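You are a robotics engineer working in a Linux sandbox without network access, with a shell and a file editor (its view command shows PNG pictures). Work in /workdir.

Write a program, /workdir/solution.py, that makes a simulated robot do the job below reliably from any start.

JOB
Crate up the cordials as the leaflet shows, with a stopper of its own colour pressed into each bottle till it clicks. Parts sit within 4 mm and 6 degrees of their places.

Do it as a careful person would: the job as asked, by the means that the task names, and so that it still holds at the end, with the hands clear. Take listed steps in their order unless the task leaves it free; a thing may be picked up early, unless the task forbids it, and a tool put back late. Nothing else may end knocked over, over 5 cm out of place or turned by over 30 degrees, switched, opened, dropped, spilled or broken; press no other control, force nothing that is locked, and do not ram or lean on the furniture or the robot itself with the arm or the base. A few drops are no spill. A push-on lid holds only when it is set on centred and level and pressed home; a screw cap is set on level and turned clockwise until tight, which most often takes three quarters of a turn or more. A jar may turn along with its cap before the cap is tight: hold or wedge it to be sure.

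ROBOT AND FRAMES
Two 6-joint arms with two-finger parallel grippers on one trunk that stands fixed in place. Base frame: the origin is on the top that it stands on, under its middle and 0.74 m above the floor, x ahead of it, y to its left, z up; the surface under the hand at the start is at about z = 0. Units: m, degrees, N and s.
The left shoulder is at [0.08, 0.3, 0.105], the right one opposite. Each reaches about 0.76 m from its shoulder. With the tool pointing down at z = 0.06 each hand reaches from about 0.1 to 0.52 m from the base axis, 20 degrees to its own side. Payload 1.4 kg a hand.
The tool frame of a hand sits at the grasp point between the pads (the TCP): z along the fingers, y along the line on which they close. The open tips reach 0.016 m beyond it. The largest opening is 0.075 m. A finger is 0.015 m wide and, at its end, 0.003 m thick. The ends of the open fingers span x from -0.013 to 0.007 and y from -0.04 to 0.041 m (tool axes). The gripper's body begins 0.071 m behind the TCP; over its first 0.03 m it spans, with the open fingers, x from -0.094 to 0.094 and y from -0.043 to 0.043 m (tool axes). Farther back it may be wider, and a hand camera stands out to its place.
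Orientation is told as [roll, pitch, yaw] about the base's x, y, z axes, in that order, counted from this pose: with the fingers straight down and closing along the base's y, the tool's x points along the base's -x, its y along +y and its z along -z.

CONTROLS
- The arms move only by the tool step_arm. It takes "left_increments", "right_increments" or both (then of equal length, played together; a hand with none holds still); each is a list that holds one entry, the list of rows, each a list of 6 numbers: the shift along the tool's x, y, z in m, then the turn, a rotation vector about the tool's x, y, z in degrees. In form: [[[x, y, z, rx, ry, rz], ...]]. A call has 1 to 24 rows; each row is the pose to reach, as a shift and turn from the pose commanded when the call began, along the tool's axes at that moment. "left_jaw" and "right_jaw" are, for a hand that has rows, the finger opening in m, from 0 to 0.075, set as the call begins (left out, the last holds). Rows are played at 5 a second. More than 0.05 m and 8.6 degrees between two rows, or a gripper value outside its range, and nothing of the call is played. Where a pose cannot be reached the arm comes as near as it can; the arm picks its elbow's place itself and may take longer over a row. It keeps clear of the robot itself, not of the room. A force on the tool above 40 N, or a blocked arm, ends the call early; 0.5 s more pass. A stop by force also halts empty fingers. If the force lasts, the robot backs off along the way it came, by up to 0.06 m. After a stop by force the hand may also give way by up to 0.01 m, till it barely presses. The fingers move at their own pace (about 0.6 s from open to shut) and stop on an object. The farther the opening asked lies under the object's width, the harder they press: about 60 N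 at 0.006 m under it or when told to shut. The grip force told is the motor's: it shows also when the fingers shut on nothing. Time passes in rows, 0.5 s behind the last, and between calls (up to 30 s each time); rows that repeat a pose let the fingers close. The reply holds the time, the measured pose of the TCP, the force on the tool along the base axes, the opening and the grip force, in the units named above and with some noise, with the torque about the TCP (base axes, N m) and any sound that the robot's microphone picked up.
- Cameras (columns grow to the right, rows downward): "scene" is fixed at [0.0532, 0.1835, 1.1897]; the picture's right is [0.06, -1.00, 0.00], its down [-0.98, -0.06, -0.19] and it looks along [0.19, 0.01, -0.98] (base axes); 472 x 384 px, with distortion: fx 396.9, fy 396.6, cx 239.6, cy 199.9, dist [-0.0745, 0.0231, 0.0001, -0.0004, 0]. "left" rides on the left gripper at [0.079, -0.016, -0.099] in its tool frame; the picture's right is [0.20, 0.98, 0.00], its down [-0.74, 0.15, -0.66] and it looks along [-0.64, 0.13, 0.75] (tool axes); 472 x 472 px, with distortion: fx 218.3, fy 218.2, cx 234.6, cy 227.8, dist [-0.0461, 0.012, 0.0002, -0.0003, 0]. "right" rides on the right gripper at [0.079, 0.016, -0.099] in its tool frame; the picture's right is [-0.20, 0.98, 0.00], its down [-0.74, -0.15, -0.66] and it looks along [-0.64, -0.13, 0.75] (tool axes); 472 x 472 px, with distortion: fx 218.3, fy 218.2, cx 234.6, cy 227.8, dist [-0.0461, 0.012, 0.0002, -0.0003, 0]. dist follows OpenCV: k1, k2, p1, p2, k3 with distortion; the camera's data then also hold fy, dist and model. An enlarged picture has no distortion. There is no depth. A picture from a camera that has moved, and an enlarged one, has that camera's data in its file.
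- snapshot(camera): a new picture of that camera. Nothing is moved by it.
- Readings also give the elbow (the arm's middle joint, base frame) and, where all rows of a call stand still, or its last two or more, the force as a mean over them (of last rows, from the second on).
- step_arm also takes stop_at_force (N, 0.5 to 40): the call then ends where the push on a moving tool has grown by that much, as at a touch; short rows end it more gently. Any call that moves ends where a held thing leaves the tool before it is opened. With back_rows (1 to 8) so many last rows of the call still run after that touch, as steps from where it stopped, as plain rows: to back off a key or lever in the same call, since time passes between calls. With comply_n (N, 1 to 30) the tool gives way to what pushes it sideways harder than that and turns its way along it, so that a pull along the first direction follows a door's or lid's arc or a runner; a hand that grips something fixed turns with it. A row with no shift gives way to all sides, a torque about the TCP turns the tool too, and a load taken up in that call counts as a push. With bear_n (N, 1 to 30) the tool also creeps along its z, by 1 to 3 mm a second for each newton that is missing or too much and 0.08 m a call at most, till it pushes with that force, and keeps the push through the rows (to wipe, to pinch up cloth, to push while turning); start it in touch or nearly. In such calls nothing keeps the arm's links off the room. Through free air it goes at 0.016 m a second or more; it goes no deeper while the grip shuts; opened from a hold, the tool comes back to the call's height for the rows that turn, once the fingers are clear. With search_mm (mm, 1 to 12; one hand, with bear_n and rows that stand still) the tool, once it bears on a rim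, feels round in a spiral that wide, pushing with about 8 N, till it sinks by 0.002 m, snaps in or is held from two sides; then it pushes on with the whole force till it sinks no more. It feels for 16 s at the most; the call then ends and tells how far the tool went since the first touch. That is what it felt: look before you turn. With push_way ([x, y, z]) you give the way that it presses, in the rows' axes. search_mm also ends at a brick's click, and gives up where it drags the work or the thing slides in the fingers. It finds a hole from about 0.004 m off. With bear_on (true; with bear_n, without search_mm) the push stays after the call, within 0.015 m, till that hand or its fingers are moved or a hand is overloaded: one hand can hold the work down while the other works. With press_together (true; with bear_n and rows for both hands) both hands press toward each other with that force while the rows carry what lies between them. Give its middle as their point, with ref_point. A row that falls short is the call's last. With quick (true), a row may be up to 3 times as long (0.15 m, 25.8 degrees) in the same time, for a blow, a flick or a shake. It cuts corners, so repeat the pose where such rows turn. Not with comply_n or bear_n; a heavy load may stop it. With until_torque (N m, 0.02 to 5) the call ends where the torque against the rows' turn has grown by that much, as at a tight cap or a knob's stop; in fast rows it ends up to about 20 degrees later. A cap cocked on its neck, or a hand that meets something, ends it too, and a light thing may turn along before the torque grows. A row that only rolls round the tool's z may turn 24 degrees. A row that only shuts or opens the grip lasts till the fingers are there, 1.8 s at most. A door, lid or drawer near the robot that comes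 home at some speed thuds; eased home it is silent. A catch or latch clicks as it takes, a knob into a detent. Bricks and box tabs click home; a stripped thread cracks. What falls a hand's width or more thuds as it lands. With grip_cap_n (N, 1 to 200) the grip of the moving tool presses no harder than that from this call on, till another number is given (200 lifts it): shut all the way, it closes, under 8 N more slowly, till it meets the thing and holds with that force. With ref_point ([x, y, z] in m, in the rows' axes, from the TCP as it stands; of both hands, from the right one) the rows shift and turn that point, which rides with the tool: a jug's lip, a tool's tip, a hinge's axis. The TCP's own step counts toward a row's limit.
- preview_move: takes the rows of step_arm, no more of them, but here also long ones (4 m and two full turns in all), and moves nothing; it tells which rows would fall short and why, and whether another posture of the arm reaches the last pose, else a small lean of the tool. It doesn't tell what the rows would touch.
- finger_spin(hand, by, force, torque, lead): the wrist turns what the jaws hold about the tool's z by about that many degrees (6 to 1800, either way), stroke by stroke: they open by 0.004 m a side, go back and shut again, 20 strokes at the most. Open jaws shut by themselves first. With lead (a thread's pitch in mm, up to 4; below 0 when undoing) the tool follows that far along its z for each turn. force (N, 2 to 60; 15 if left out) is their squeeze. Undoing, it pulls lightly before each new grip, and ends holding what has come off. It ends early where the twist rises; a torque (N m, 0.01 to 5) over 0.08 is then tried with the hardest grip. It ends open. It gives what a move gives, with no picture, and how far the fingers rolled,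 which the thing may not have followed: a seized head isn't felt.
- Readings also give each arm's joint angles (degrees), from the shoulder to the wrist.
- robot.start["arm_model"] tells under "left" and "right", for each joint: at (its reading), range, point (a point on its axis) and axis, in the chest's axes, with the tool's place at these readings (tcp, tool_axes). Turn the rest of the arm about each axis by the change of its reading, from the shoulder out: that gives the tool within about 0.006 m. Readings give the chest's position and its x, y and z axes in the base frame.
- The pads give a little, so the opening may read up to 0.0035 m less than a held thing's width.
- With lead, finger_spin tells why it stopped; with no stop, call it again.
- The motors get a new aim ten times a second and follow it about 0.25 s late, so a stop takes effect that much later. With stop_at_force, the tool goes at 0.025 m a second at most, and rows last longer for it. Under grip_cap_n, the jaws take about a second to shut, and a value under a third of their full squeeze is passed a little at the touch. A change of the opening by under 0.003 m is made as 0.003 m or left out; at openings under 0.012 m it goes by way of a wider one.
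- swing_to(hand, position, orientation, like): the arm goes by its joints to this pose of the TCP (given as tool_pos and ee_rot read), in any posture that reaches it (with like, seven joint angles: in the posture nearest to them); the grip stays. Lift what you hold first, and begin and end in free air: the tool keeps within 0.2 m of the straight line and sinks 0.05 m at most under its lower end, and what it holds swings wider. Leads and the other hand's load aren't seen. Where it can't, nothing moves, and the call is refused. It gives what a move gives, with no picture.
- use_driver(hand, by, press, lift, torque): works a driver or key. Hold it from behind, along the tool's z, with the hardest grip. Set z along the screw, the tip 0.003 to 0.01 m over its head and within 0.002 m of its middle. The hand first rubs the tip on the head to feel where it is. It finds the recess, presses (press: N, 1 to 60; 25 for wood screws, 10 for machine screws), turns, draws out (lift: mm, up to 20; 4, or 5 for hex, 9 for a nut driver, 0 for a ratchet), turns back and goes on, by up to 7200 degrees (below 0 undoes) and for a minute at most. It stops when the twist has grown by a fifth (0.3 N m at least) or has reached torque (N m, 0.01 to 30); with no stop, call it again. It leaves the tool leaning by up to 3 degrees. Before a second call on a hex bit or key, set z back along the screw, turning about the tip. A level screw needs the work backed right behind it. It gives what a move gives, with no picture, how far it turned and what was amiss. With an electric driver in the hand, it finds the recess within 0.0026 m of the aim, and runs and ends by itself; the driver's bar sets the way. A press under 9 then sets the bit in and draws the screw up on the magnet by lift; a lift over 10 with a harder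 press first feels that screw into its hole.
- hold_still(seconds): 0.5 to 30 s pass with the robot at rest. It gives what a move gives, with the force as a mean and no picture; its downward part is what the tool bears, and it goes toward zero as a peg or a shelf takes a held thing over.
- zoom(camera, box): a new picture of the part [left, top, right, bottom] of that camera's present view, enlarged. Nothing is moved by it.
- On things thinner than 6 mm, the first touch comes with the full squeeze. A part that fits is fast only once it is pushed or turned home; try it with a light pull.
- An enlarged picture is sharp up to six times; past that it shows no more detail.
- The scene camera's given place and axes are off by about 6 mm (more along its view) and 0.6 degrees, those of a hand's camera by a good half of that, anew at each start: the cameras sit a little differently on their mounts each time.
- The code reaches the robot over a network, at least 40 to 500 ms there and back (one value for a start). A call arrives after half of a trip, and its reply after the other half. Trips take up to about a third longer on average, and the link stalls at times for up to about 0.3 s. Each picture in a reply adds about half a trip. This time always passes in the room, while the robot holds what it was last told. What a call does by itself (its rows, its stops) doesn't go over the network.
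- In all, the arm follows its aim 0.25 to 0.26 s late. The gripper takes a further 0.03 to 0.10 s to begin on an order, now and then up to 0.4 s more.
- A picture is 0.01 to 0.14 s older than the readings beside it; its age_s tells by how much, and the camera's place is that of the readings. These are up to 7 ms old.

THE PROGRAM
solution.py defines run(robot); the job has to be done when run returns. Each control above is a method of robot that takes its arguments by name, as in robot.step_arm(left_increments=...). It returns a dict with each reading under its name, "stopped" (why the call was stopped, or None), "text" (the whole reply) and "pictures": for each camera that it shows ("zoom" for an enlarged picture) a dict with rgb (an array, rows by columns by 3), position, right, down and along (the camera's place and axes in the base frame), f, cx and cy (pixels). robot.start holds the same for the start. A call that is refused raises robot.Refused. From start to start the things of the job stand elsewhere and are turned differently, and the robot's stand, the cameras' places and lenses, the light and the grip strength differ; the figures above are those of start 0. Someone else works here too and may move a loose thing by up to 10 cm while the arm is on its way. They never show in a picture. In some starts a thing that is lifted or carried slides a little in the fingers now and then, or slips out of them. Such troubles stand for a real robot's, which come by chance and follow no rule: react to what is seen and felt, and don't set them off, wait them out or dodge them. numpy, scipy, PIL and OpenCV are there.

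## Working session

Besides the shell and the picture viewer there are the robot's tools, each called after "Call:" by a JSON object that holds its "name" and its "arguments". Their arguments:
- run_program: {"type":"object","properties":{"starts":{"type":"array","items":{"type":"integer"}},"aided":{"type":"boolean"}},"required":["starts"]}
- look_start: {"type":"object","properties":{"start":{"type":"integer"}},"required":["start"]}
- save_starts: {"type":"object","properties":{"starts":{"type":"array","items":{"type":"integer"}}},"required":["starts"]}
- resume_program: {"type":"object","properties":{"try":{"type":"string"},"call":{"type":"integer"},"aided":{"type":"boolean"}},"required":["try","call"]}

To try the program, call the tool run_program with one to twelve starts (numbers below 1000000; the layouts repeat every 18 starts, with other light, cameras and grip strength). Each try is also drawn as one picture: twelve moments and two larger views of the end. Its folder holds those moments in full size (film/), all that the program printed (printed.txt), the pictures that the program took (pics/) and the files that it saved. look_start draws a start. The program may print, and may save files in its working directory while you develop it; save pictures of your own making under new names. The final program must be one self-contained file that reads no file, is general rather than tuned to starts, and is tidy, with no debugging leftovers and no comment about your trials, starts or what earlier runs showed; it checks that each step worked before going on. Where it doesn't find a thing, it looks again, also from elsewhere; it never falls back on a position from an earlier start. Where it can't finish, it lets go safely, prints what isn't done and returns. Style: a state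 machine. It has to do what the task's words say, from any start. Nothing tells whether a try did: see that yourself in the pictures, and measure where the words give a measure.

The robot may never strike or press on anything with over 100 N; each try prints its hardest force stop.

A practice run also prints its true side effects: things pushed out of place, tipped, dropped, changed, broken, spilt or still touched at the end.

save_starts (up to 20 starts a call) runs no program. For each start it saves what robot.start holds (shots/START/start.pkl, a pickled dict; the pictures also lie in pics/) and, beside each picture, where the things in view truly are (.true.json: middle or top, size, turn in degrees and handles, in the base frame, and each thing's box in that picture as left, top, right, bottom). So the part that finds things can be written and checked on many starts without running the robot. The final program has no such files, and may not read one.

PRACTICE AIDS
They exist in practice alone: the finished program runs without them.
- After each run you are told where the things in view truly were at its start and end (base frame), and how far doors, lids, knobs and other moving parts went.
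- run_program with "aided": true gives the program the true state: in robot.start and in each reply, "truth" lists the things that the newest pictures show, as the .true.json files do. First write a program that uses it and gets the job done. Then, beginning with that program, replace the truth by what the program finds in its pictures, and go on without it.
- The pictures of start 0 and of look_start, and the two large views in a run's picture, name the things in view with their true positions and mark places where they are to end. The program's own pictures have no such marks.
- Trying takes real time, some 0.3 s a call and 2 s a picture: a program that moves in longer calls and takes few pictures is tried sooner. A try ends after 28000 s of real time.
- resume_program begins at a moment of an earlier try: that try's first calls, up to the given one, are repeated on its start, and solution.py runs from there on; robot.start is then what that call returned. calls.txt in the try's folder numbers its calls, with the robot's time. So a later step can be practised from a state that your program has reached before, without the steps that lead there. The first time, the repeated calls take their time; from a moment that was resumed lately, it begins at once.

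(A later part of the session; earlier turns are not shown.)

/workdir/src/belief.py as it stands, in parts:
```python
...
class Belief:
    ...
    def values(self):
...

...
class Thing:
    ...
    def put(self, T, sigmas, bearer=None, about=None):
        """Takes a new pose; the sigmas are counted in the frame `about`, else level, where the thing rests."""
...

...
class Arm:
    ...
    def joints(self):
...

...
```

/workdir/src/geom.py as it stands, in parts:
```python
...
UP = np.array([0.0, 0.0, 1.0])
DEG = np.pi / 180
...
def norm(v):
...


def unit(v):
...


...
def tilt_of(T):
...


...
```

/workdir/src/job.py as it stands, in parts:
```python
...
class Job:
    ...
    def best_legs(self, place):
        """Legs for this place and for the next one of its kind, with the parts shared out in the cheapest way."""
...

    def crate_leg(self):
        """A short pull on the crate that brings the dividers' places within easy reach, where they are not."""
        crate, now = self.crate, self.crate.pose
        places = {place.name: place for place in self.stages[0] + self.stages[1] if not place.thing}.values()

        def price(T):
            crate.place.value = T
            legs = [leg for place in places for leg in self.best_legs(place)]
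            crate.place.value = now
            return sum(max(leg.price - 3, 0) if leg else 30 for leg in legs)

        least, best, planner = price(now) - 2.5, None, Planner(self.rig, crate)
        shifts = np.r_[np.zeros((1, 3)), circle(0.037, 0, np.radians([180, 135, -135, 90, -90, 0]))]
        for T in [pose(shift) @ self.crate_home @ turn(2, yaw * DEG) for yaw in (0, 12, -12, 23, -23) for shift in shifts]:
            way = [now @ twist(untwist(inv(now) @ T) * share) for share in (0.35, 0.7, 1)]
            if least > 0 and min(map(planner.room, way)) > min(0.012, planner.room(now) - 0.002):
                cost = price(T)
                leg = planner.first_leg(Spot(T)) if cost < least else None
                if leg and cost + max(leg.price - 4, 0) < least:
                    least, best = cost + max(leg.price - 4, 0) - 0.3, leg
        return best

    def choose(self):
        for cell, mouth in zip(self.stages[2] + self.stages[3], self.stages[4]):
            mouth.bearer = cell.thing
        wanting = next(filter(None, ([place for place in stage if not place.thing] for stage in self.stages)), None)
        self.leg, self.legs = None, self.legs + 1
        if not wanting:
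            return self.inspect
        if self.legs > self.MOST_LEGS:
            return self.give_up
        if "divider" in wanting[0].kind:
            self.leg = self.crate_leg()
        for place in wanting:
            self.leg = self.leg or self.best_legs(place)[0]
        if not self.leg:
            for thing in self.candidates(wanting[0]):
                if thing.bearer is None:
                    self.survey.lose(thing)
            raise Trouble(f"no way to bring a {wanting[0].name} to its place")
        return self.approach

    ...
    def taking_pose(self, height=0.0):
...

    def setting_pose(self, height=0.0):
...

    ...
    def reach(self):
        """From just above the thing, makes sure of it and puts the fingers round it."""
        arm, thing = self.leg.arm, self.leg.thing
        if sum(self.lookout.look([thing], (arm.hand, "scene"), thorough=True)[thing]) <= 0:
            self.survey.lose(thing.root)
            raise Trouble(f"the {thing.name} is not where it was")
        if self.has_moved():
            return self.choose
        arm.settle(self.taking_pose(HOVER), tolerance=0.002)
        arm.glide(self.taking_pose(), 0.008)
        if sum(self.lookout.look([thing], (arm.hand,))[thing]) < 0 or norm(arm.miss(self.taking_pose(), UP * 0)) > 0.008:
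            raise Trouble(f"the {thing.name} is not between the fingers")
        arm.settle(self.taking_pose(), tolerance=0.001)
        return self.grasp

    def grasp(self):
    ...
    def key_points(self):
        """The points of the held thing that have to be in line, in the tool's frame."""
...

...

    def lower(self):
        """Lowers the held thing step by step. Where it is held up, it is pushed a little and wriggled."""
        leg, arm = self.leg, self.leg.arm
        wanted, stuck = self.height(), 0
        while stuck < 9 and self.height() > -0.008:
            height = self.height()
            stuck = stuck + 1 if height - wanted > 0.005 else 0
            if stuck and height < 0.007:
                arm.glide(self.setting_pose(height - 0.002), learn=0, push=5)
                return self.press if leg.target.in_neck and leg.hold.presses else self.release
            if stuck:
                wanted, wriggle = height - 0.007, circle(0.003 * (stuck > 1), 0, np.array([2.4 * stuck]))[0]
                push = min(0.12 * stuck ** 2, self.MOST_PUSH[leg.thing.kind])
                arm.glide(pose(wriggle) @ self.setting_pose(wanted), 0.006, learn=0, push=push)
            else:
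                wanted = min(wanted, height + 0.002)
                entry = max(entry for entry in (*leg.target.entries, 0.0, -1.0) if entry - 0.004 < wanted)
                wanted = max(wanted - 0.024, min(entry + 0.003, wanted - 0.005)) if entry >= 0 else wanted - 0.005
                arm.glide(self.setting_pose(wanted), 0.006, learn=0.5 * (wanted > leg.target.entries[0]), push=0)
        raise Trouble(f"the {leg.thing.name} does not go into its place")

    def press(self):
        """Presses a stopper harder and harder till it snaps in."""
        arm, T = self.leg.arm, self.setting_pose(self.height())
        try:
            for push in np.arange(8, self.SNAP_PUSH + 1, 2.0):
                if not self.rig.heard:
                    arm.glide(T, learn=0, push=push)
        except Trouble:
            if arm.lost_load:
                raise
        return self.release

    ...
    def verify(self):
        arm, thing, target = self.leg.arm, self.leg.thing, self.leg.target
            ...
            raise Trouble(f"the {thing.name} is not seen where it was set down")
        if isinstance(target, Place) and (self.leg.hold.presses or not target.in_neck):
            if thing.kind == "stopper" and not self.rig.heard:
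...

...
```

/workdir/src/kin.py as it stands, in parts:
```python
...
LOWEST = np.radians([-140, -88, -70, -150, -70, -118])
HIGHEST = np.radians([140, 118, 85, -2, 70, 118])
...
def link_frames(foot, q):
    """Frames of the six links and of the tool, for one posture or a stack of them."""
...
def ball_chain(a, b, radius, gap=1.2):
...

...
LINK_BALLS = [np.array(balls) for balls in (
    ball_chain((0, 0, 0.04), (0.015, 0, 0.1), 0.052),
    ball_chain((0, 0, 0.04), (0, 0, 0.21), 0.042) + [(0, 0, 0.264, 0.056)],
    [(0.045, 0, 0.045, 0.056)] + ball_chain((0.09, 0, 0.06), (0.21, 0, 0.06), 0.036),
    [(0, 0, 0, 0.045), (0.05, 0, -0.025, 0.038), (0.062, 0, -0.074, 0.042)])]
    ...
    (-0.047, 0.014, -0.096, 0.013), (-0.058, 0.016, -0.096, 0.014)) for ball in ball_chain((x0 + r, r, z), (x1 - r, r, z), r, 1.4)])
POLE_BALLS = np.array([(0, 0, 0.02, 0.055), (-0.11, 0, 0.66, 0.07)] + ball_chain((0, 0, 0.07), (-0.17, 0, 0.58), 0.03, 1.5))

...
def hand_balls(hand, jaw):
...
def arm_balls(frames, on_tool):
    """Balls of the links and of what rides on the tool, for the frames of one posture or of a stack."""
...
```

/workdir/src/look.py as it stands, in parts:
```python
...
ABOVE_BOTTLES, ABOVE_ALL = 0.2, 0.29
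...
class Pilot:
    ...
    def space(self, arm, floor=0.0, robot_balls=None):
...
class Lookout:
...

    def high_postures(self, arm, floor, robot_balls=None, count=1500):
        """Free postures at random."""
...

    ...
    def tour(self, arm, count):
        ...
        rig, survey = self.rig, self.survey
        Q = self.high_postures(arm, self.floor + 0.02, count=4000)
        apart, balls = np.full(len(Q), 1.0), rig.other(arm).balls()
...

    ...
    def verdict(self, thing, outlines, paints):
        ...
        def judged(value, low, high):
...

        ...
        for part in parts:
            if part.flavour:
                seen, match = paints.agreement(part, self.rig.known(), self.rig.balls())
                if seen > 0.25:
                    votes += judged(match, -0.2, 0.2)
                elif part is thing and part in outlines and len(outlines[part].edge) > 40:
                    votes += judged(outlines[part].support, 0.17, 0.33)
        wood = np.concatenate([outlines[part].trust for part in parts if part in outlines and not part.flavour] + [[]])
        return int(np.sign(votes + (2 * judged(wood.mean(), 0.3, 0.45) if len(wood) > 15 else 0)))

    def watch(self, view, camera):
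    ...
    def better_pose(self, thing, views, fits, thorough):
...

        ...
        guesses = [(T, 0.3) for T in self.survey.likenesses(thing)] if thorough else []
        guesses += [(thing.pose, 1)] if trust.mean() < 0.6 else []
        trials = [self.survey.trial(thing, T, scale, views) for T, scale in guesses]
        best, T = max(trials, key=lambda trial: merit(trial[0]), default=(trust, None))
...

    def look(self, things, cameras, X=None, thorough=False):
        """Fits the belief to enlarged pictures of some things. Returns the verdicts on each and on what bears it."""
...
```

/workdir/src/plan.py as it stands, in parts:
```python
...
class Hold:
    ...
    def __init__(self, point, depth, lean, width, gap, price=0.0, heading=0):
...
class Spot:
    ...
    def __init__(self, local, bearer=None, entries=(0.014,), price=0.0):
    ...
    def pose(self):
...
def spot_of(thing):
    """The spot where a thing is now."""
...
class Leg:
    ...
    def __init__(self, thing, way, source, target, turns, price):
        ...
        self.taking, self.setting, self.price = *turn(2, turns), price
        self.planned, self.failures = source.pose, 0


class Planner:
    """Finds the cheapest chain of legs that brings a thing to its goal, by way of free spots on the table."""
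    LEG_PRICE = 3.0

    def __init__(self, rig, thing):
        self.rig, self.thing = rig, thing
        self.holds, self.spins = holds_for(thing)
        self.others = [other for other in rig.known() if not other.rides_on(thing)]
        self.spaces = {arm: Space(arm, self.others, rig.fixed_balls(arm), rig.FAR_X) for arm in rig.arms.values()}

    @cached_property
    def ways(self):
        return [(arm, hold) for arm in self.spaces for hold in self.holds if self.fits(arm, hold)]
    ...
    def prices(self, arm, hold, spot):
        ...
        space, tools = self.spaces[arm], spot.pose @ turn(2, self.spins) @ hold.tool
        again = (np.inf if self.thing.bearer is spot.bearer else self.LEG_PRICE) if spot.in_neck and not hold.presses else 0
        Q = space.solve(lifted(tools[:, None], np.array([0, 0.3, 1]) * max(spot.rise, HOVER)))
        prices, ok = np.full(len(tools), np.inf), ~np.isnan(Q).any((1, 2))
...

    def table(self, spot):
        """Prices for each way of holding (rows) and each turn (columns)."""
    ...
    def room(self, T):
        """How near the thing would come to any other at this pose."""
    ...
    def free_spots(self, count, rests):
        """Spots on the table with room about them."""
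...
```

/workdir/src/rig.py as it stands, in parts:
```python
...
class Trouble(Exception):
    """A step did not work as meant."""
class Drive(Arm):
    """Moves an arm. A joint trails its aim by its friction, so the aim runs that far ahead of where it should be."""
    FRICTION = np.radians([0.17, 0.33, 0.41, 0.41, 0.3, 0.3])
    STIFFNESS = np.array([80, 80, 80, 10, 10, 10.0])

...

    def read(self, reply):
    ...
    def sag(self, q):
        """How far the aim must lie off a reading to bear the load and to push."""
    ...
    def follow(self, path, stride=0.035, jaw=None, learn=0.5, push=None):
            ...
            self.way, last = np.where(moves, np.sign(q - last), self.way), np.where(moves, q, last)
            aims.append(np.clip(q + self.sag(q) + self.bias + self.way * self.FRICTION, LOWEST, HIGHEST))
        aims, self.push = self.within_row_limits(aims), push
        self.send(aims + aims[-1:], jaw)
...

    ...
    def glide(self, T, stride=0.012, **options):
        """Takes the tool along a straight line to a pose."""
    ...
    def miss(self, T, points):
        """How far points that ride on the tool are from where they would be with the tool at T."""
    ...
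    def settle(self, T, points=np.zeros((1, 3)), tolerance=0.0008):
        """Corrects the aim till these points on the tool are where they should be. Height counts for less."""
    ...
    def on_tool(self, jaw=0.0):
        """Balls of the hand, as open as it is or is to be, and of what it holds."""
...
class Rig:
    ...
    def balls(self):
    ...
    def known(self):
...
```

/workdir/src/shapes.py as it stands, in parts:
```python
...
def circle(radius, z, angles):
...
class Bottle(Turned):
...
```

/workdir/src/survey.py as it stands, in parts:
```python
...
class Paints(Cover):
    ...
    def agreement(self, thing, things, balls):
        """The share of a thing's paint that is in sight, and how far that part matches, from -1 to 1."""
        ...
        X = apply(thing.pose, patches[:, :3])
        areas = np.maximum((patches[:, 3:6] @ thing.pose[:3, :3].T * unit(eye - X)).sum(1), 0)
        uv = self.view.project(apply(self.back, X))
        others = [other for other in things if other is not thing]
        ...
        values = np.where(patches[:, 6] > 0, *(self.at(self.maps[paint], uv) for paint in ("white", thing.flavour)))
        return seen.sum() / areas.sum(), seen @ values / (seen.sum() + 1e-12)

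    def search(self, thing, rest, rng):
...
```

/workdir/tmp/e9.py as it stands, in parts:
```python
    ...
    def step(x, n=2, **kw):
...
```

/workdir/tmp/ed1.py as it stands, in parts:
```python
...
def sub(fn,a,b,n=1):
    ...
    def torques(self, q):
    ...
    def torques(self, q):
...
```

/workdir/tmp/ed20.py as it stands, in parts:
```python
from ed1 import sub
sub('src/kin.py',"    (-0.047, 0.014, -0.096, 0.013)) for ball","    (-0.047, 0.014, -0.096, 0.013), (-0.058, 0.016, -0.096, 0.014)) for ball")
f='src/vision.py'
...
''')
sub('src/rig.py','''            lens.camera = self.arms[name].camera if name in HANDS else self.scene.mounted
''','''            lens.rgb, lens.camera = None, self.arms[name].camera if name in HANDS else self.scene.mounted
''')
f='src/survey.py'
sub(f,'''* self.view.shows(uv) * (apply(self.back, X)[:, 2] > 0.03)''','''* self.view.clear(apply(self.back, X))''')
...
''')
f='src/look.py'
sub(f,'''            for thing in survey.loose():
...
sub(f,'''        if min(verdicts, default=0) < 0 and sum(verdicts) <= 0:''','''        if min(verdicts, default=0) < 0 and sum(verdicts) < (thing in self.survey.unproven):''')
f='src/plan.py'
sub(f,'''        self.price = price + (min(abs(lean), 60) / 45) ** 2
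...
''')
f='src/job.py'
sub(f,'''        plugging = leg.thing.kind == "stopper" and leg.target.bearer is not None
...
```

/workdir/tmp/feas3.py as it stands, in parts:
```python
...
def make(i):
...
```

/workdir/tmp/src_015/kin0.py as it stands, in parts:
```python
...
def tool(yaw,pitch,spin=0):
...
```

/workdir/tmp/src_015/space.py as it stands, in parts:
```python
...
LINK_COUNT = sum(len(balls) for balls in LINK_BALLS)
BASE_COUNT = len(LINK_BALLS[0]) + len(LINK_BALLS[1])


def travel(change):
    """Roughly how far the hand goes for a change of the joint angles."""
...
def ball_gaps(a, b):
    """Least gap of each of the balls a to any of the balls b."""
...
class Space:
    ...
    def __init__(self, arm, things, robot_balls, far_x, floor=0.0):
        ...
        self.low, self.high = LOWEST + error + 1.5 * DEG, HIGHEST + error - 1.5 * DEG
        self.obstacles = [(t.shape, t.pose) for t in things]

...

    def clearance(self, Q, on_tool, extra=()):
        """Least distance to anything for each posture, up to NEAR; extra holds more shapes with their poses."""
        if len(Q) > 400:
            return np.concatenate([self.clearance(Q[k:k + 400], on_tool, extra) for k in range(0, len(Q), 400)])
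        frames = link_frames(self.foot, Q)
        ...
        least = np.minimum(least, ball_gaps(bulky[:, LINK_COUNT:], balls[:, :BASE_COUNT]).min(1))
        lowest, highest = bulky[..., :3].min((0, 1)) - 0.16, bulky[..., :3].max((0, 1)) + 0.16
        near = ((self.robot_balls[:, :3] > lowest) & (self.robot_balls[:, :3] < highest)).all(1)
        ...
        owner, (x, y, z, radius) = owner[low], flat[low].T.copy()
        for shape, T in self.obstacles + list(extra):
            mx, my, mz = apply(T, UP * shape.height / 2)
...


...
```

```bash
cd /workdir; sed -i 's/POLE_BALLS/STAND_BALLS/g' src/*.py; cat > tmp/ed21.py <<'E'
from ed1 import sub
sub('src/kin.py','''STAND_BALLS = np.array([(0, 0, 0.02, 0.055), (-0.11, 0, 0.66, 0.07)] + ball_chain((0, 0, 0.07), (-0.17, 0, 0.58), 0.03, 1.5))''',
'''STAND_BALLS = np.array([(0, 0, 0.02, 0.055), (-0.11, 0, 0.66, 0.07)] + ball_chain((0, 0, 0.07), (-0.17, 0, 0.58), 0.03, 1.5)
                       + [(0.055, side * y, 0.02, 0.045) for side in (-1, 1) for y in (0.235, 0.365)])''')
f='src/space.py'
sub(f,'''BASE_COUNT = len(LINK_BALLS[0]) + len(LINK_BALLS[1])
''','''FIXED_COUNT = len(LINK_BALLS[0]) + 1
BASE_COUNT = len(LINK_BALLS[0]) + len(LINK_BALLS[1])
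''')
sub(f,'''        lowest, highest = bulky[..., :3].min''','''        balls, bulky = balls[:, FIXED_COUNT:], bulky[:, FIXED_COUNT:]
        lowest, highest = bulky[..., :3].min''')
f='src/look.py'
sub(f,'''    def high_postures(self, arm, floor, robot_balls=None, count=1500):''','''    def high_postures(self, arm, floor, count, robot_balls=None):''')
sub(f,'''self.floor + 0.02, count=4000)''','''self.floor + 0.02, 4000)''')
sub(f,'''        keep_off = np.r_[STAND_BALLS, balls.reshape(-1, 4) + [0, 0, 0, 0.02]]
        Q = self.high_postures(arm, ABOVE_BOTTLES - 0.02, keep_off, 2500)
        if self.pilot.space(arm, ABOVE_BOTTLES - 0.04, keep_off).clearance(arm.joints[None], arm.on_tool())[0] > 0.015:
            Q = np.r_[[arm.joints], Q]
        if not len(Q):
            raise Trouble(f"the {arm.hand} arm finds no room")
''','''        Q = self.high_postures(arm, ABOVE_BOTTLES - 0.02, 2500, STAND_BALLS)
        if self.pilot.space(arm, ABOVE_BOTTLES - 0.04, STAND_BALLS).clearance(arm.joints[None], arm.on_tool())[0] > 0.015:
            Q = np.r_[[arm.joints], Q]
        if not len(Q):
            raise Trouble(f"the {arm.hand} arm finds no room")
        own = arm_balls(link_frames(arm.foot.value, Q), hand_balls(arm.hand, 0.075)[::4])[:, FIXED_COUNT:]
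        gaps = np.min([ball_gaps(own, posed).min(1) for posed in balls], 0) + 0.015 * (travel(Q - arm.joints) < 0.001)
        Q = Q[gaps >= min(0.075, gaps.max() - 0.008)]
''')
sub(f,'''            if part.flavour:
                seen, match = paints.agreement(part, self.rig.known(), self.rig.balls())
                if seen > 0.25:
                    votes += judged(match, -0.2, 0.2)
                elif part is thing and part in outlines and len(outlines[part].edge) > 40:
                    votes += judged(outlines[part].support, 0.17, 0.33)
''','''            if part.flavour:
                seen, match = paints.agreement(part, self.rig.known(), self.rig.balls())
                samples = len(outlines[part].edge) if part in outlines else 0
                edges = np.clip(3 * (outlines[part].support - 0.3), -0.4, 0.6) if samples > 25 else 0
                if seen > 0.25:
                    votes += judged(match + edges, -0.2, 0.2)
                elif part is thing and samples > 40:
                    votes += judged(edges, -0.35, 0.1)
''')
sub(f,'''        guesses += [(thing.pose, 1)] if trust.mean() < 0.6 else []
''','''        if thing.bearer in self.rig.arms.values() and trust.mean() < (0.5 if thing.flavour else 0.66):
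            guesses += [(thing.pose, scale) for scale in (1, 1.5, 2, 3)]
        elif trust.mean() < 0.6:
            guesses += [(thing.pose, 1)]
''')
sub('src/survey.py','''        areas = np.maximum((patches[:, 3:6] @ thing.pose[:3, :3].T * unit(eye - X)).sum(1), 0)
''','''        normals = patches[:, 3:6] @ thing.pose[:3, :3].T
        areas = np.maximum((normals * unit(eye - X)).sum(1), 0)
''')
sub('src/survey.py','''        return seen.sum() / areas.sum(), seen @ values / (seen.sum() + 1e-12)
''','''        lit = seen * (0.4 + np.maximum(normals[:, 2], 0))
        return seen.sum() / areas.sum(), lit @ values / (lit.sum() + 1e-12)
''')
f='src/rig.py'
sub(f,'''    FRICTION = np.radians([0.17, 0.33, 0.41, 0.41, 0.3, 0.3])
''','''    FRICTION = np.radians([0.14, 0.18, 0.26, 0.15, 0.24, 0.22])
    FRICTION_PER_TORQUE = np.radians([0, 0.05, 0.05, 0.24, 0.24, 0.24])
''')
sub(f,'''            aims.append(np.clip(q + self.sag(q) + self.bias + self.way * self.FRICTION, LOWEST, HIGHEST))
''','''            friction = self.FRICTION + self.FRICTION_PER_TORQUE * np.abs(self.torques(q))
            aims.append(np.clip(q + self.sag(q) + self.bias + self.way * friction, LOWEST, HIGHEST))
''')
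f='src/job.py'
sub(f,'''        if sum(self.lookout.look([thing], (arm.hand,))[thing]) < 0 or norm(arm.miss(self.taking_pose(), UP * 0)) > 0.008:
            raise Trouble(f"the {thing.name} is not between the fingers")
        arm.settle(self.taking_pose(), tolerance=0.001)
        return self.grasp
''','''        for leeway in (0.015, 0.005):
            if leeway > 0.01 and sum(self.lookout.look([thing], (arm.hand,))[thing]) < 0:
                pass
        return self.grasp
''')
s=open(f).read()
a=s.index('        for leeway in (0.015'); b=s.index('        return self.grasp\n')
s=s[:a]+'''        if sum(self.lookout.look([thing], (arm.hand,))[thing]) < 0 or norm(arm.miss(self.taking_pose(), UP * 0)) > 0.015:
            raise Trouble(f"the {thing.name} is not between the fingers")
        arm.settle(self.taking_pose(), tolerance=0.001)
        if norm(arm.miss(self.taking_pose(), UP * 0)) > 0.006:
            raise Trouble(f"the fingers do not get round the {thing.name}")
'''+s[b:]
a=s.index('    def lower(self):'); b=s.index('    def press(self):')
s=s[:a]+'''    def lower(self):
        """Lowers the held thing step by step. Where it is held up, it is by turns pushed a little and aimed anew."""
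        leg, arm, points = self.leg, self.leg.arm, self.key_points()
        wanted = lowest = self.height()
        tries, aside = 0, np.eye(4)
        for _ in range(45):
            height, off = self.height(), norm(arm.miss(aside @ self.setting_pose(), points)[:, :2].mean(0))
            lowest, tries = (height, 0) if height < lowest - 0.005 else (lowest, tries)
            if tries > 6 or height < -0.008:
                break
            if height - wanted < 0.005:
                wanted = min(wanted, height + 0.002)
                entry = max(entry for entry in (*leg.target.entries, 0.0, -1.0) if entry - 0.004 < wanted)
                wanted = max(wanted - 0.024, min(entry + 0.003, wanted - 0.005)) if entry >= 0 else wanted - 0.005
                arm.glide(aside @ self.setting_pose(wanted), 0.006, learn=0.5 * (wanted > leg.target.entries[0]), push=0)
            elif height < 0.007:
                arm.glide(self.setting_pose(height - 0.002), learn=0, push=5)
                return self.press if leg.target.in_neck and leg.hold.presses else self.release
            elif arm.push == 0 and off < 0.0025:
                wanted = height - 0.007
                arm.glide(aside @ self.setting_pose(wanted), 0.006, learn=0, push=min(1 + 1.5 * tries, self.MOST_PUSH[leg.thing.kind]))
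            else:
                wanted, tries = height + 0.005, tries + 1
                aside = pose(circle(0.002 * (tries > 1), 0, np.array([2.4 * tries]))[0])
                arm.glide(aside @ self.setting_pose(wanted), learn=0, push=0)
                arm.settle(aside @ self.setting_pose(wanted), points, 0.001)
                wanted = self.height()
        raise Trouble(f"the {leg.thing.name} does not go into its place")

'''+s[b:]
open(f,'w').write(s)
E
./py tmp/ed21.py; grep -n "POLE" tmp/feas3.py tmp/trace.py; (./py tmp/feas3.py 0 1 2 3 4 5 6 7 8 > tmp/f1.txt 2>&1 &  ./py tmp/feas3.py 9 10 11 12 13 14 15 16 17 > tmp/f2.txt 2>&1; wait); cat tmp/f1.txt tmp/f2.txt | cut -c1-210; grep -h -B14 "heard: snap" runs/017_start2[049]/log.txt | grep -E "push (5.0|8.0|1[0-9].0|2[0-9].0)" | cut -c1-5,20-100 | sed 's/  */ /g' | head -24
```

```text
0 11s L20(0.4) CRATE L10(0.1) d[37.  0.] yaw12 [5s]>L36(5.6) L28(2.9) L36(0.6) L28(0.5) L28(0.4) L60(2.1) L36(1.2) L36(1.2) L44(1.1) L36(2.1) L28(0.4) L28(0.5) L20(2.5) L25(4.2) 
1 37s CRATE L36(0.8) d[-26.  26.] yaw12 [17s]>L44(4.4) CRATE R44(1.0) d[-26.  26.] yaw23 [30s]>L36(3.6) L28(2.3) L60(1.8) R70(1.8) R52(1.3) L52(1.3) L44(1.1) L44(1.1) L52(5.4) L44(2.6) R44(1.0) L44(1.2) L36(1.1
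2 9s L28(1.0) L36(2.6) L52(4.5) R36(0.6) R44(1.0) R36(0.8) R15(10.6)>R80(2.4) R44(1.1) R44(1.2) L36(0.8) R28(0.5) R44(2.1) L28(0.7) L36(0.8) R28(0.5) 
3 10s L28(1.6) L36(3.1) L28(1.9) R36(0.6) L36(0.9) L80(2.0) R44(1.0) R36(2.0) L80(2.3) R36(0.7) L36(0.8) L28(0.5) R28(0.4) L80(7.0) R36(0.7) 
4 10s R60(3.8) L36(1.5) L36(1.5) R36(0.6) R36(0.6) R36(0.8) R36(0.8) R44(1.1) R44(1.1) R28(0.6) R25(4.1) R28(0.4) R28(0.5) L80(6.5) R28(0.5) 
5 13s CRATE L10(0.1) d[0. 0.] yaw12 [6s]>L20(0.4) L44(5.0) L28(2.4) L36(0.7) L44(1.0) L28(0.4) L60(2.0) L52(1.6) R52(4.6) L44(1.1) L25(4.3) R36(0.9) L36(1.5) L28(0.5) L28(0.5) 
6 6s L20(1.3) L20(1.1) L28(1.1) L36(0.6) L36(0.8) L36(1.2) L28(0.6) L36(1.1) L44(1.2) L28(0.9) L28(0.7) L28(0.9) R44(1.1) L44(1.4) L44(2.3) 
7 10s L36(2.4) L20(1.7) L20(1.3) L36(0.6) L52(1.7) L36(1.0) L28(0.4) L44(1.1) L60(2.2) L28(0.4) L28(0.6) L28(0.6) L25(4.3) L28(0.5) R102(10.9) 
8 6s L28(1.5) L52(3.9) L36(3.3) R44(1.0) R36(0.7) R36(0.7) R60(1.8) R80(2.1) R44(1.1) L44(2.9) L36(0.7) R28(0.5) R36(0.7) R28(0.5) R28(0.4) 
9 8s L28(4.9) L20(1.6) L28(2.2) L28(0.5) L36(0.8) L44(1.2) L28(0.4) L60(2.0) L44(1.2) L28(1.3) L10(5.4)>L28(0.5) L28(0.5) L28(0.6) L20(0.9) L28(0.5) 
10 6s L20(0.7) L36(2.3) L28(1.4) R36(0.9) L36(0.7) L60(1.8) R28(0.6) L80(2.1) R36(2.1) R36(1.3) L28(0.7) L28(0.6) R28(0.5) R28(0.5) L28(0.5) 
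11 6s L20(0.5) L28(1.3) L20(1.3) L44(1.0) R44(1.1) R36(0.7) L36(0.7) L44(1.1) L52(1.6) L36(0.7) L28(0.6) L28(0.5) L28(0.5) L28(0.4) R36(1.1) 
12 6s R20(1.5) R28(0.9) R28(0.9) R28(0.5) R36(0.9) R36(1.3) R28(0.4) R36(1.2) R44(1.5) R28(0.5) R28(0.6) R28(0.7) R28(0.4) R20(2.7) XXX no way to bring a plum stopper to its place
13 16s CRATE R10(0.1) d[ 0. 37.] yaw-23 [10s]>L52(3.0) L36(1.6) L28(1.2) R44(1.0) R28(0.6) R28(0.4) L52(1.3) L80(2.0) L80(2.0) R36(1.1) R28(2.0) R28(0.6) R36(0.8) R28(0.6) L36(0.9) 
14 9s L28(1.5) L28(1.7) L28(1.8) R36(0.6) L44(1.0) L36(0.7) R44(1.0) R36(2.0) L44(1.1) R36(0.7) L36(1.0) L28(0.5) R90(6.5) R44(1.5) L28(0.6) 
15 7s L28(0.7) R28(1.0) R28(1.0) R36(0.6) R36(0.7) R36(0.8) R36(0.7) R44(1.1) R36(1.2) L36(1.1) L36(0.7) R36(1.0) L28(0.5) R28(0.5) R28(0.5) 
16 10s L44(1.5) CRATE R10(0.1) d[37.  0.] yaw0 [5s]>R44(2.4) R36(1.4) R36(0.6) R36(0.8) R36(0.8) R28(0.5) R36(1.2) R44(1.2) R28(0.4) R28(0.5) R28(0.5) R28(0.4) R28(0.5) XXX no way to bring a plum stopper to its
17 19s CRATE R36(0.8) d[-37.   0.] yaw23 [12s]>R44(2.5) R44(1.9) R28(1.3) R52(1.3) R52(1.4) R36(1.1) R44(1.2) R44(1.1) R36(1.1) R44(1.1) R36(1.0) R36(0.7) R44(1.5) R36(4.5) R28(0.4) 
 669 e l miss [-1. -1.3 3.5] h 4.1 push 5.0 F [ 0. -1. 6.] jaw 28.5 tilt 0.6
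 670 e l miss [-1. -1.2 0.4] h 4.5 push 8.0 F [-2. 1. 6.] jaw 28.5 tilt 0.3
 671 e l miss [-0.9 -1. 0.5] h 4.6 push 10.0 F [-1. -0. 9.] jaw 28.5 tilt 0.4
 672 e l miss [-1.4 -0.5 0.6] h 4.7 push 12.0 F [-2. 1. 9.] jaw 28.5 tilt 0.3
 713 e r miss [-1.5 -0.3 2.7] h 3.2 push 5.0 F [-2. -1. 4.] jaw 28.5 tilt 0.4
 714 e r miss [-1.9 -0.4 0.2] h 3.5 push 8.0 F [-4. -1. 4.] jaw 28.5 tilt 0.2
 715 e r miss [-1.5 -0.1 0.4] h 3.6 push 10.0 F [-2. -0. 9.] jaw 28.5 tilt 0.2
 716 e r miss [-1.5 -0.5 0.2] h 3.4 push 12.0 F [-4. -1. 8.] jaw 28.5 tilt 0.1
 717 e r miss [-1.9 -0.7 0. ] h 3.3 push 14.0 F [-1. 1. 14.] jaw 28.5 tilt 0.2
 718 e r miss [-1.8 -0.6 -0.2] h 3.0 push 16.0 F [-3. -2. 14.] jaw 28.5 tilt 0.2
 719 e r miss [-2.1 -0.7 -0. ] h 3.2 push 18.0 F [-1. -1. 17.] jaw 28.5 tilt 0.2
 761 e r miss [-0.1 0.2 3. ] h 2.4 push 5.0 F [-4. 0. 3.] jaw 28.9 tilt 0.8
 762 e r miss [-0.1 0.3 0.2] h 2.5 push 8.0 F [-5. -1. 5.] jaw 28.9 tilt 0.3
 763 e r miss [-0.6 0. 0.1] h 2.4 push 10.0 F [-2. -1. 10.] jaw 28.9 tilt 0.2
 764 e r miss [-1.4 -0.1 -0.3] h 2.1 push 12.0 F [-1. -1. 11.] jaw 28.9 tilt 0.3
 765 e r miss [-1.4 0.1 -0. ] h 2.3 push 14.0 F [-1. -1. 14.] jaw 28.9 tilt 0.3
 766 e r miss [-1.4 0.4 -0. ] h 2.3 push 16.0 F [-2. -1. 16.] jaw 28.9 tilt 0.3
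 767 e r miss [-0.9 0.2 -2.1] h 0.2 push 18.0 F [-1. -1. 16.] jaw 28.9 tilt 0.5
 812 e l miss [ 0.1 -0.9 2.9] h 3.0 push 5.0 F [-4. 3. 2.] jaw 28.9 tilt 0.4
 813 e l miss [ 0.3 -1. 0.5] h 3.5 push 8.0 F [-1. 0. 6.] jaw 28.9 tilt 0.1
 814 e l miss [ 0.5 -0.6 0.4] h 3.4 push 10.0 F [-2. 3. 6.] jaw 28.9 tilt 0.3
 815 e l miss [ 0.3 -0.4 0.6] h 3.6 push 12.0 F [-2. 2. 8.] jaw 28.9 tilt 0.2
 816 e l miss [0.3 0.4 0.5] h 3.5 push 14.0 F [-1. 0. 13.] jaw 28.9 tilt 0.1
 817 e l miss [0.6 0.1 0.4] h 3.4 push 16.0 F [-1. 1. 15.] jaw 28.9 tilt 0.2
```

```bash
cd /workdir; cat tmp/feas3.py; ./py tmp/mos.py 12 16
```

```text
from feas import *
import job as J
from job import *
def make(i):
    rig,S=world(i); j=Job.__new__(Job); j.rig,j.survey,j.crate=rig,S,S.crate; j.pilot=Pilot(rig); j.lookout=Lookout(rig,j.pilot,S)
    j.crate_home,j.crate_drawn,j.leg,j.legs,j.troubles=S.crate.pose,False,None,0,0; j.stages=j.lay_out(); return j
if __name__=='__main__':
  for i in map(int,sys.argv[1:]) if sys.argv[1:] else range(18):
    j=make(i); out=[]; t0=time.time()
    while True:
        try: st=j.choose()
        except Trouble as e: out.append('XXX '+str(e)); break
        if st!=j.approach: break
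        l=j.leg; lean=np.arccos(-(l.target.pose@l.setting@l.hold.tool)[2,2])/DEG
        s='%s%.0f(%.1f)'%(l.arm.hand[0].upper(),lean,l.price)
        if l.thing is j.crate: d=l.target.pose; s='CRATE %s d%s yaw%.0f [%.0fs]'%(s,((d-j.crate_home)[:2,3]*1e3).round(),wrap(yaw_of(d)-yaw_of(j.crate_home))/DEG,time.time()-t0); j.crate_drawn=True
        l.thing.put(l.target.pose@l.setting,0,l.target.bearer)
        if isinstance(l.target,Place): l.target.thing=l.thing; s+=' '
        else: s+='>'
        out.append(s)
    print(i,'%.0fs'%(time.time()-t0),''.join(out),flush=True)
```

View /workdir/tmp/a.png

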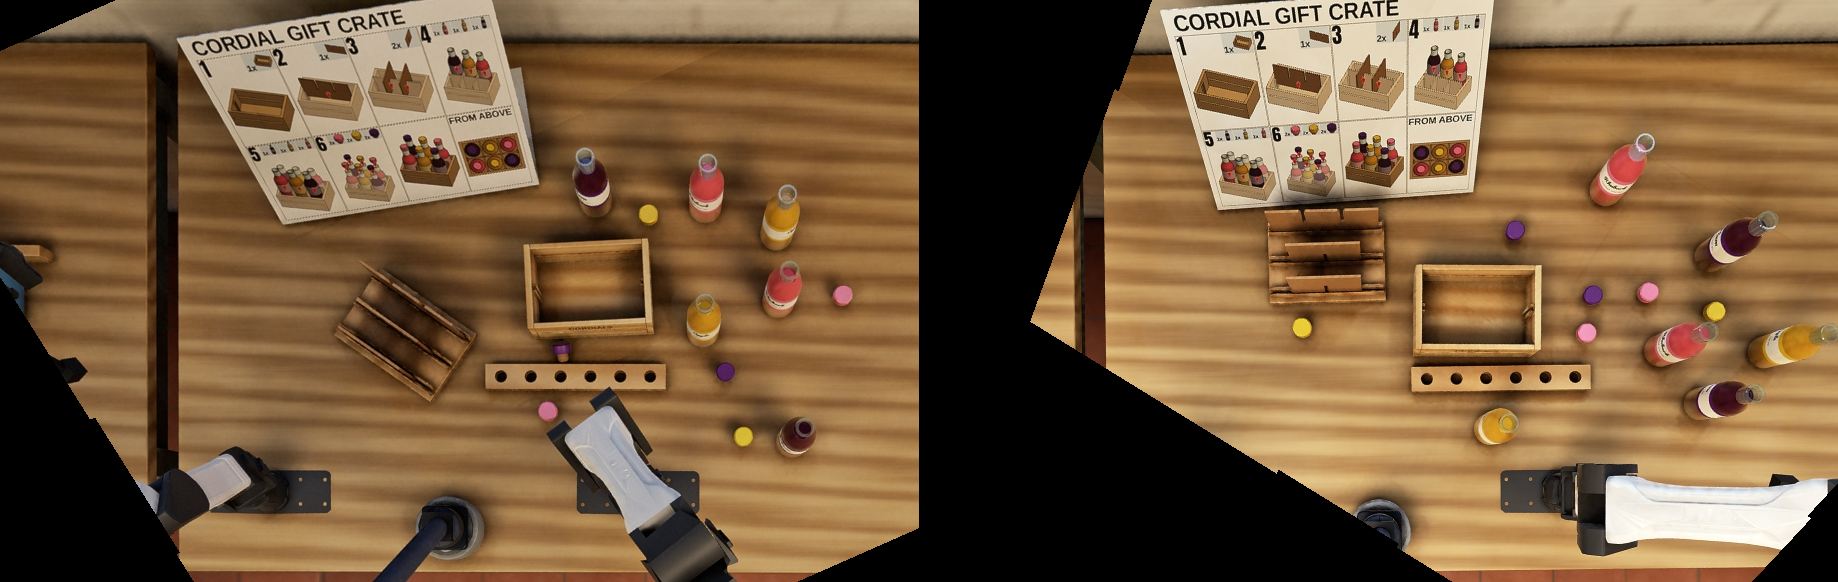

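```bash
cd /workdir; cat > tmp/t3.py <<'E'
from feas3 import *
np.set_printoptions(precision=1,suppress=True,linewidth=190)
def pick(j,t):
    P=Planner(j.rig,t); tab=P.table(spot_of(t)).min(1); k=tab.argmin(); a,h=P.ways[k]
    return '%s%.0f:%.1f'%(a.hand[0],np.arctan2(h.tool[0,2],-h.tool[2,2])/DEG,tab[k])
for i in range(18):
    j=make(i); S=j.survey; out=[]
    now=[pick(j,t) for t in S.stoppers]
    for d,pl in zip(S.dividers,j.stages[0]+j.stages[1]): d.put(pl.pose,0,j.crate)
    mid=[pick(j,t) for t in S.stoppers]
    for b,pl in zip(S.bottles,j.stages[2]+j.stages[3]): b.put(pl.pose,0,j.crate)
    full=[pick(j,t) for t in S.stoppers]
    print(i,[(t.middle*1e3,round(tilt_of(t.pose)/DEG),a,m,b) for t,a,m,b in zip(S.stoppers,now,mid,full) if float(b.split(':')[1])>1.5])
j=make(12); t=min(j.survey.stoppers,key=lambda t:t.pose[2,2]); home=j.crate.pose
for d in (0.01,0.02,0.037): j.crate.place.value=pose((d,0,0))@home; print(d,pick(j,t),Planner(j.rig,j.crate).room(j.crate.pose))
E
./py tmp/t3.py | sed 's/array//g'
```

```text
0 []
1 []
2 []
3 []
4 []
5 []
6 []
7 []
8 []
9 [(([479. , 152. ,  14.5]), 0, 'l10:0.0', 'l10:0.4', 'l10:2.0')]
10 []
11 []
12 [(([ 285., -178.,   13.]), 64, 'l-40:inf', 'l-40:inf', 'l-40:inf')]
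13 []
14 []
15 []
16 []
17 []
0.01 l-40:inf 0.01572054957556413
0.02 l102:3.2 0.021472092641216103
0.037 r90:3.1 0.004999999999999998
```

```bash
cd /workdir; sed -n 1,12p src/geom.py; sed -n 8,58p src/belief.py | grep -n "def \|class " ; cat > tmp/ed22.py <<'E'
from ed1 import sub
f='src/job.py'
sub(f,'''    def crate_leg(self):
        """A short pull on the crate that brings the dividers' places within easy reach, where they are not."""
''','''    def packed_bottles(self):
        """Stand-ins for the bottles as they will be in the crate."""
        return [(Bottle(cell.flavour), cell.pose) for cell in self.stages[2] + self.stages[3]]

    def hemmed_stoppers(self):
        """The stoppers beside the crate, with the price of taking each now and once the bottles are in."""
        for stopper in self.survey.stoppers:
            if stopper.known and stopper.bearer is None and norm(stopper.middle - self.crate.middle) < 0.2:
                planners = Planner(self.rig, stopper), Planner(self.rig, stopper, self.packed_bottles())
                yield stopper, *(min(planner.table(spot_of(stopper)).min(), 30) for planner in planners)

    def rescue_leg(self):
        """A leg that takes a stopper out into the open, before the bottles would bar the way to it."""
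        for stopper, now, later in self.hemmed_stoppers():
            if later > now + 4:
                planner, packed = Planner(self.rig, stopper), Planner(self.rig, stopper, self.packed_bottles())
                spots = planner.free_spots(12, stopper.shape.rests[:1])
                spots.sort(key=lambda spot: spot.price + packed.table(spot).min() + planner.table(spot).min())
                return next(filter(None, map(planner.first_leg, spots[:3])), None)
        return None

    def crate_leg(self):
        """A short pull on the crate that brings the dividers' places and the stoppers within easy reach."""
''')
sub(f,'''            legs = [leg for place in places for leg in self.best_legs(place)]
            crate.place.value = now
            return sum(max(leg.price - 3, 0) if leg else 30 for leg in legs)
''','''            prices = [leg.price if leg else 30 for place in places for leg in self.best_legs(place)]
            prices += [min(early + 4, later) for _, early, later in self.hemmed_stoppers()]
            crate.place.value = now
            return sum(max(price - 3, 0) for price in prices)
''')
sub(f,'''        shifts = np.r_[np.zeros((1, 3)), circle(0.037, 0, np.radians([180, 135, -135, 90, -90, 0]))]
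''','''        shifts = np.r_[np.zeros((1, 3)), circle(0.037, 0, np.radians([180, 135, -135, 90, -90, 0])),
                       circle(0.024, 0, np.radians([0, 90, 180, 270]))]
''')
sub(f,'''        for place in wanting:
            self.leg''','''        if wanting[0].kind != "stopper":
            self.leg = self.leg or self.rescue_leg()
        for place in wanting:
            self.leg''')
f='src/plan.py'
sub(f,'''    def __init__(self, rig, thing):
''','''    def __init__(self, rig, thing, to_come=()):
''')
sub(f,'''rig.FAR_X) for arm in rig.arms.values()}
''','''rig.FAR_X) for arm in rig.arms.values()}
        for space in self.spaces.values():
            space.obstacles += to_come
''')
f='src/space.py'
sub(f,'''    def clearance(self, Q, on_tool, extra=()):
        """Least distance to anything for each posture, up to NEAR; extra holds more shapes with their poses."""''','''    def clearance(self, Q, on_tool):
        """Least distance to anything for each posture, up to NEAR."""''')
sub(f,'on_tool, extra) for k','on_tool) for k')
sub(f,'self.obstacles + list(extra)','self.obstacles')
E
./py tmp/ed22.py; (./py tmp/feas3.py 12 0 5 9 > tmp/f1.txt 2>&1 &  ./py tmp/feas3.py 16 1 13 17 > tmp/f2.txt 2>&1; wait); cat tmp/f1.txt tmp/f2.txt | cut -c1-260
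```

```text
from copy import copy
from functools import cached_property

import cv2
import numpy as np
from scipy import ndimage
from scipy.spatial import ConvexHull

# ---------------------------------------------------------------- geometry

UP = np.array([0.0, 0.0, 1.0])
DEG = np.pi / 180
3:    def __init__(self):
6:    def values(self):
9:    def shift(self, values, change):
14:    def save(self):
17:    def restore(self, saved):
22:class Estimate:
25:    def __init__(self, belief, value, sigmas):
30:    def fade(self, kept):
34:    def loosen(self, sigmas, frame=np.eye(4)):
38:    def reset(self, value, sigmas, frame=np.eye(4)):
43:    def mounted(self, T=np.eye(4), jacobian=None):
51:class Thing:
12 24s CRATE R10(0.1) d[  0. -37.] yaw-12 [13s]>R28(1.4) R28(0.9) R28(0.9) R28(0.5) R36(0.8) R36(1.2) R28(0.4) R36(1.1) R36(1.4) R28(0.5) R28(1.3) R28(0.7) R28(0.4) R28(0.6) L102(10.6) 
0 19s L20(0.4) CRATE L10(0.1) d[24.  0.] yaw12 [12s]>L36(4.9) L28(2.6) L36(0.6) L28(0.4) L28(0.4) L60(2.1) L36(1.2) L36(1.2) L44(1.1) L36(2.5) L28(0.4) L28(0.5) L20(1.7) L25(3.6) 
5 13s CRATE L10(0.1) d[0. 0.] yaw12 [8s]>L20(0.4) L44(5.0) L28(2.4) L36(0.7) L44(1.0) L28(0.4) L60(2.0) L52(1.6) R52(4.6) L44(1.1) L25(4.3) R36(0.9) L36(1.5) L28(0.5) L28(0.5) 
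9 14s L28(4.9) L20(1.6) L28(2.2) L28(0.5) L36(0.8) L44(1.2) L28(0.4) L60(2.0) L44(1.2) L28(1.3) L10(5.4)>L28(0.5) L28(0.5) L28(0.6) L20(0.9) L28(0.5) 
16 18s L44(1.5) CRATE R0(0.0) d[24.  0.] yaw-12 [11s]>L44(2.3) R36(1.5) R36(0.6) R36(0.7) R36(0.7) R36(0.7) R36(1.2) R44(1.1) R44(2.5) R28(0.5) R28(0.5) R28(0.5) R28(0.4) R28(0.4) 
1 53s CRATE L36(0.8) d[-26.  26.] yaw12 [25s]>L44(4.4) CRATE R44(1.0) d[-26.  26.] yaw23 [46s]>L36(3.6) L28(2.3) L60(1.8) R70(1.8) R52(1.3) L52(1.3) L44(1.1) L44(1.1) L52(5.4) L44(2.6) R44(1.0) L44(1.2) L36(1.1) L36(0.7) 
13 32s CRATE R10(0.1) d[ 0. 37.] yaw-23 [21s]>L52(3.0) L36(1.6) L28(1.2) R44(1.0) R28(0.6) R28(0.4) L52(1.3) L80(2.0) L80(2.0) R36(1.1) R28(2.0) R28(0.6) R36(0.8) R28(0.6) L36(0.9) 
17 33s CRATE R36(0.8) d[-37.   0.] yaw23 [22s]>R44(2.5) R44(1.9) R28(1.3) R52(1.3) R52(1.4) R36(1.1) R44(1.2) R44(1.1) R36(1.1) R44(1.1) R36(1.0) R36(0.7) R44(1.5) R36(4.5) R28(0.4) 
```

```bash
cd /workdir; cat > tmp/ed23.py <<'E'
from ed1 import sub
f='src/plan.py'
sub(f,'''        again = (np.inf if self.thing.bearer is spot.bearer else self.LEG_PRICE) if spot.in_neck and not hold.presses else 0
''','''        again = self.LEG_PRICE * (1 + (self.thing.bearer is spot.bearer)) * (spot.in_neck and not hold.presses)
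''')
sub(f,'''        self.planned, self.failures = source.pose, 0
''','''        self.planned, self.failures = source.pose, 0

    @property
    def finishes(self):
        """A stopper that is held at a steep lean is only set in. It is pressed in a second leg."""
        return not self.target.in_neck or self.hold.presses or self.source.in_neck
''')
f='src/job.py'
sub(f,'leg.target.in_neck and leg.hold.presses else','leg.target.in_neck and leg.finishes else')
sub(f,'(self.leg.hold.presses or not target.in_neck)','self.leg.finishes')
E
./py tmp/ed23.py && grep -n "finishes" src/*.py && ./py build.py "" tmp/trace.py tmp/recorder.py
```

```text
src/job.py:315:                return self.press if leg.target.in_neck and leg.finishes else self.release
src/job.py:352:        if isinstance(target, Place) and self.leg.finishes:
src/plan.py:72:    def finishes(self):
2607 lines
```

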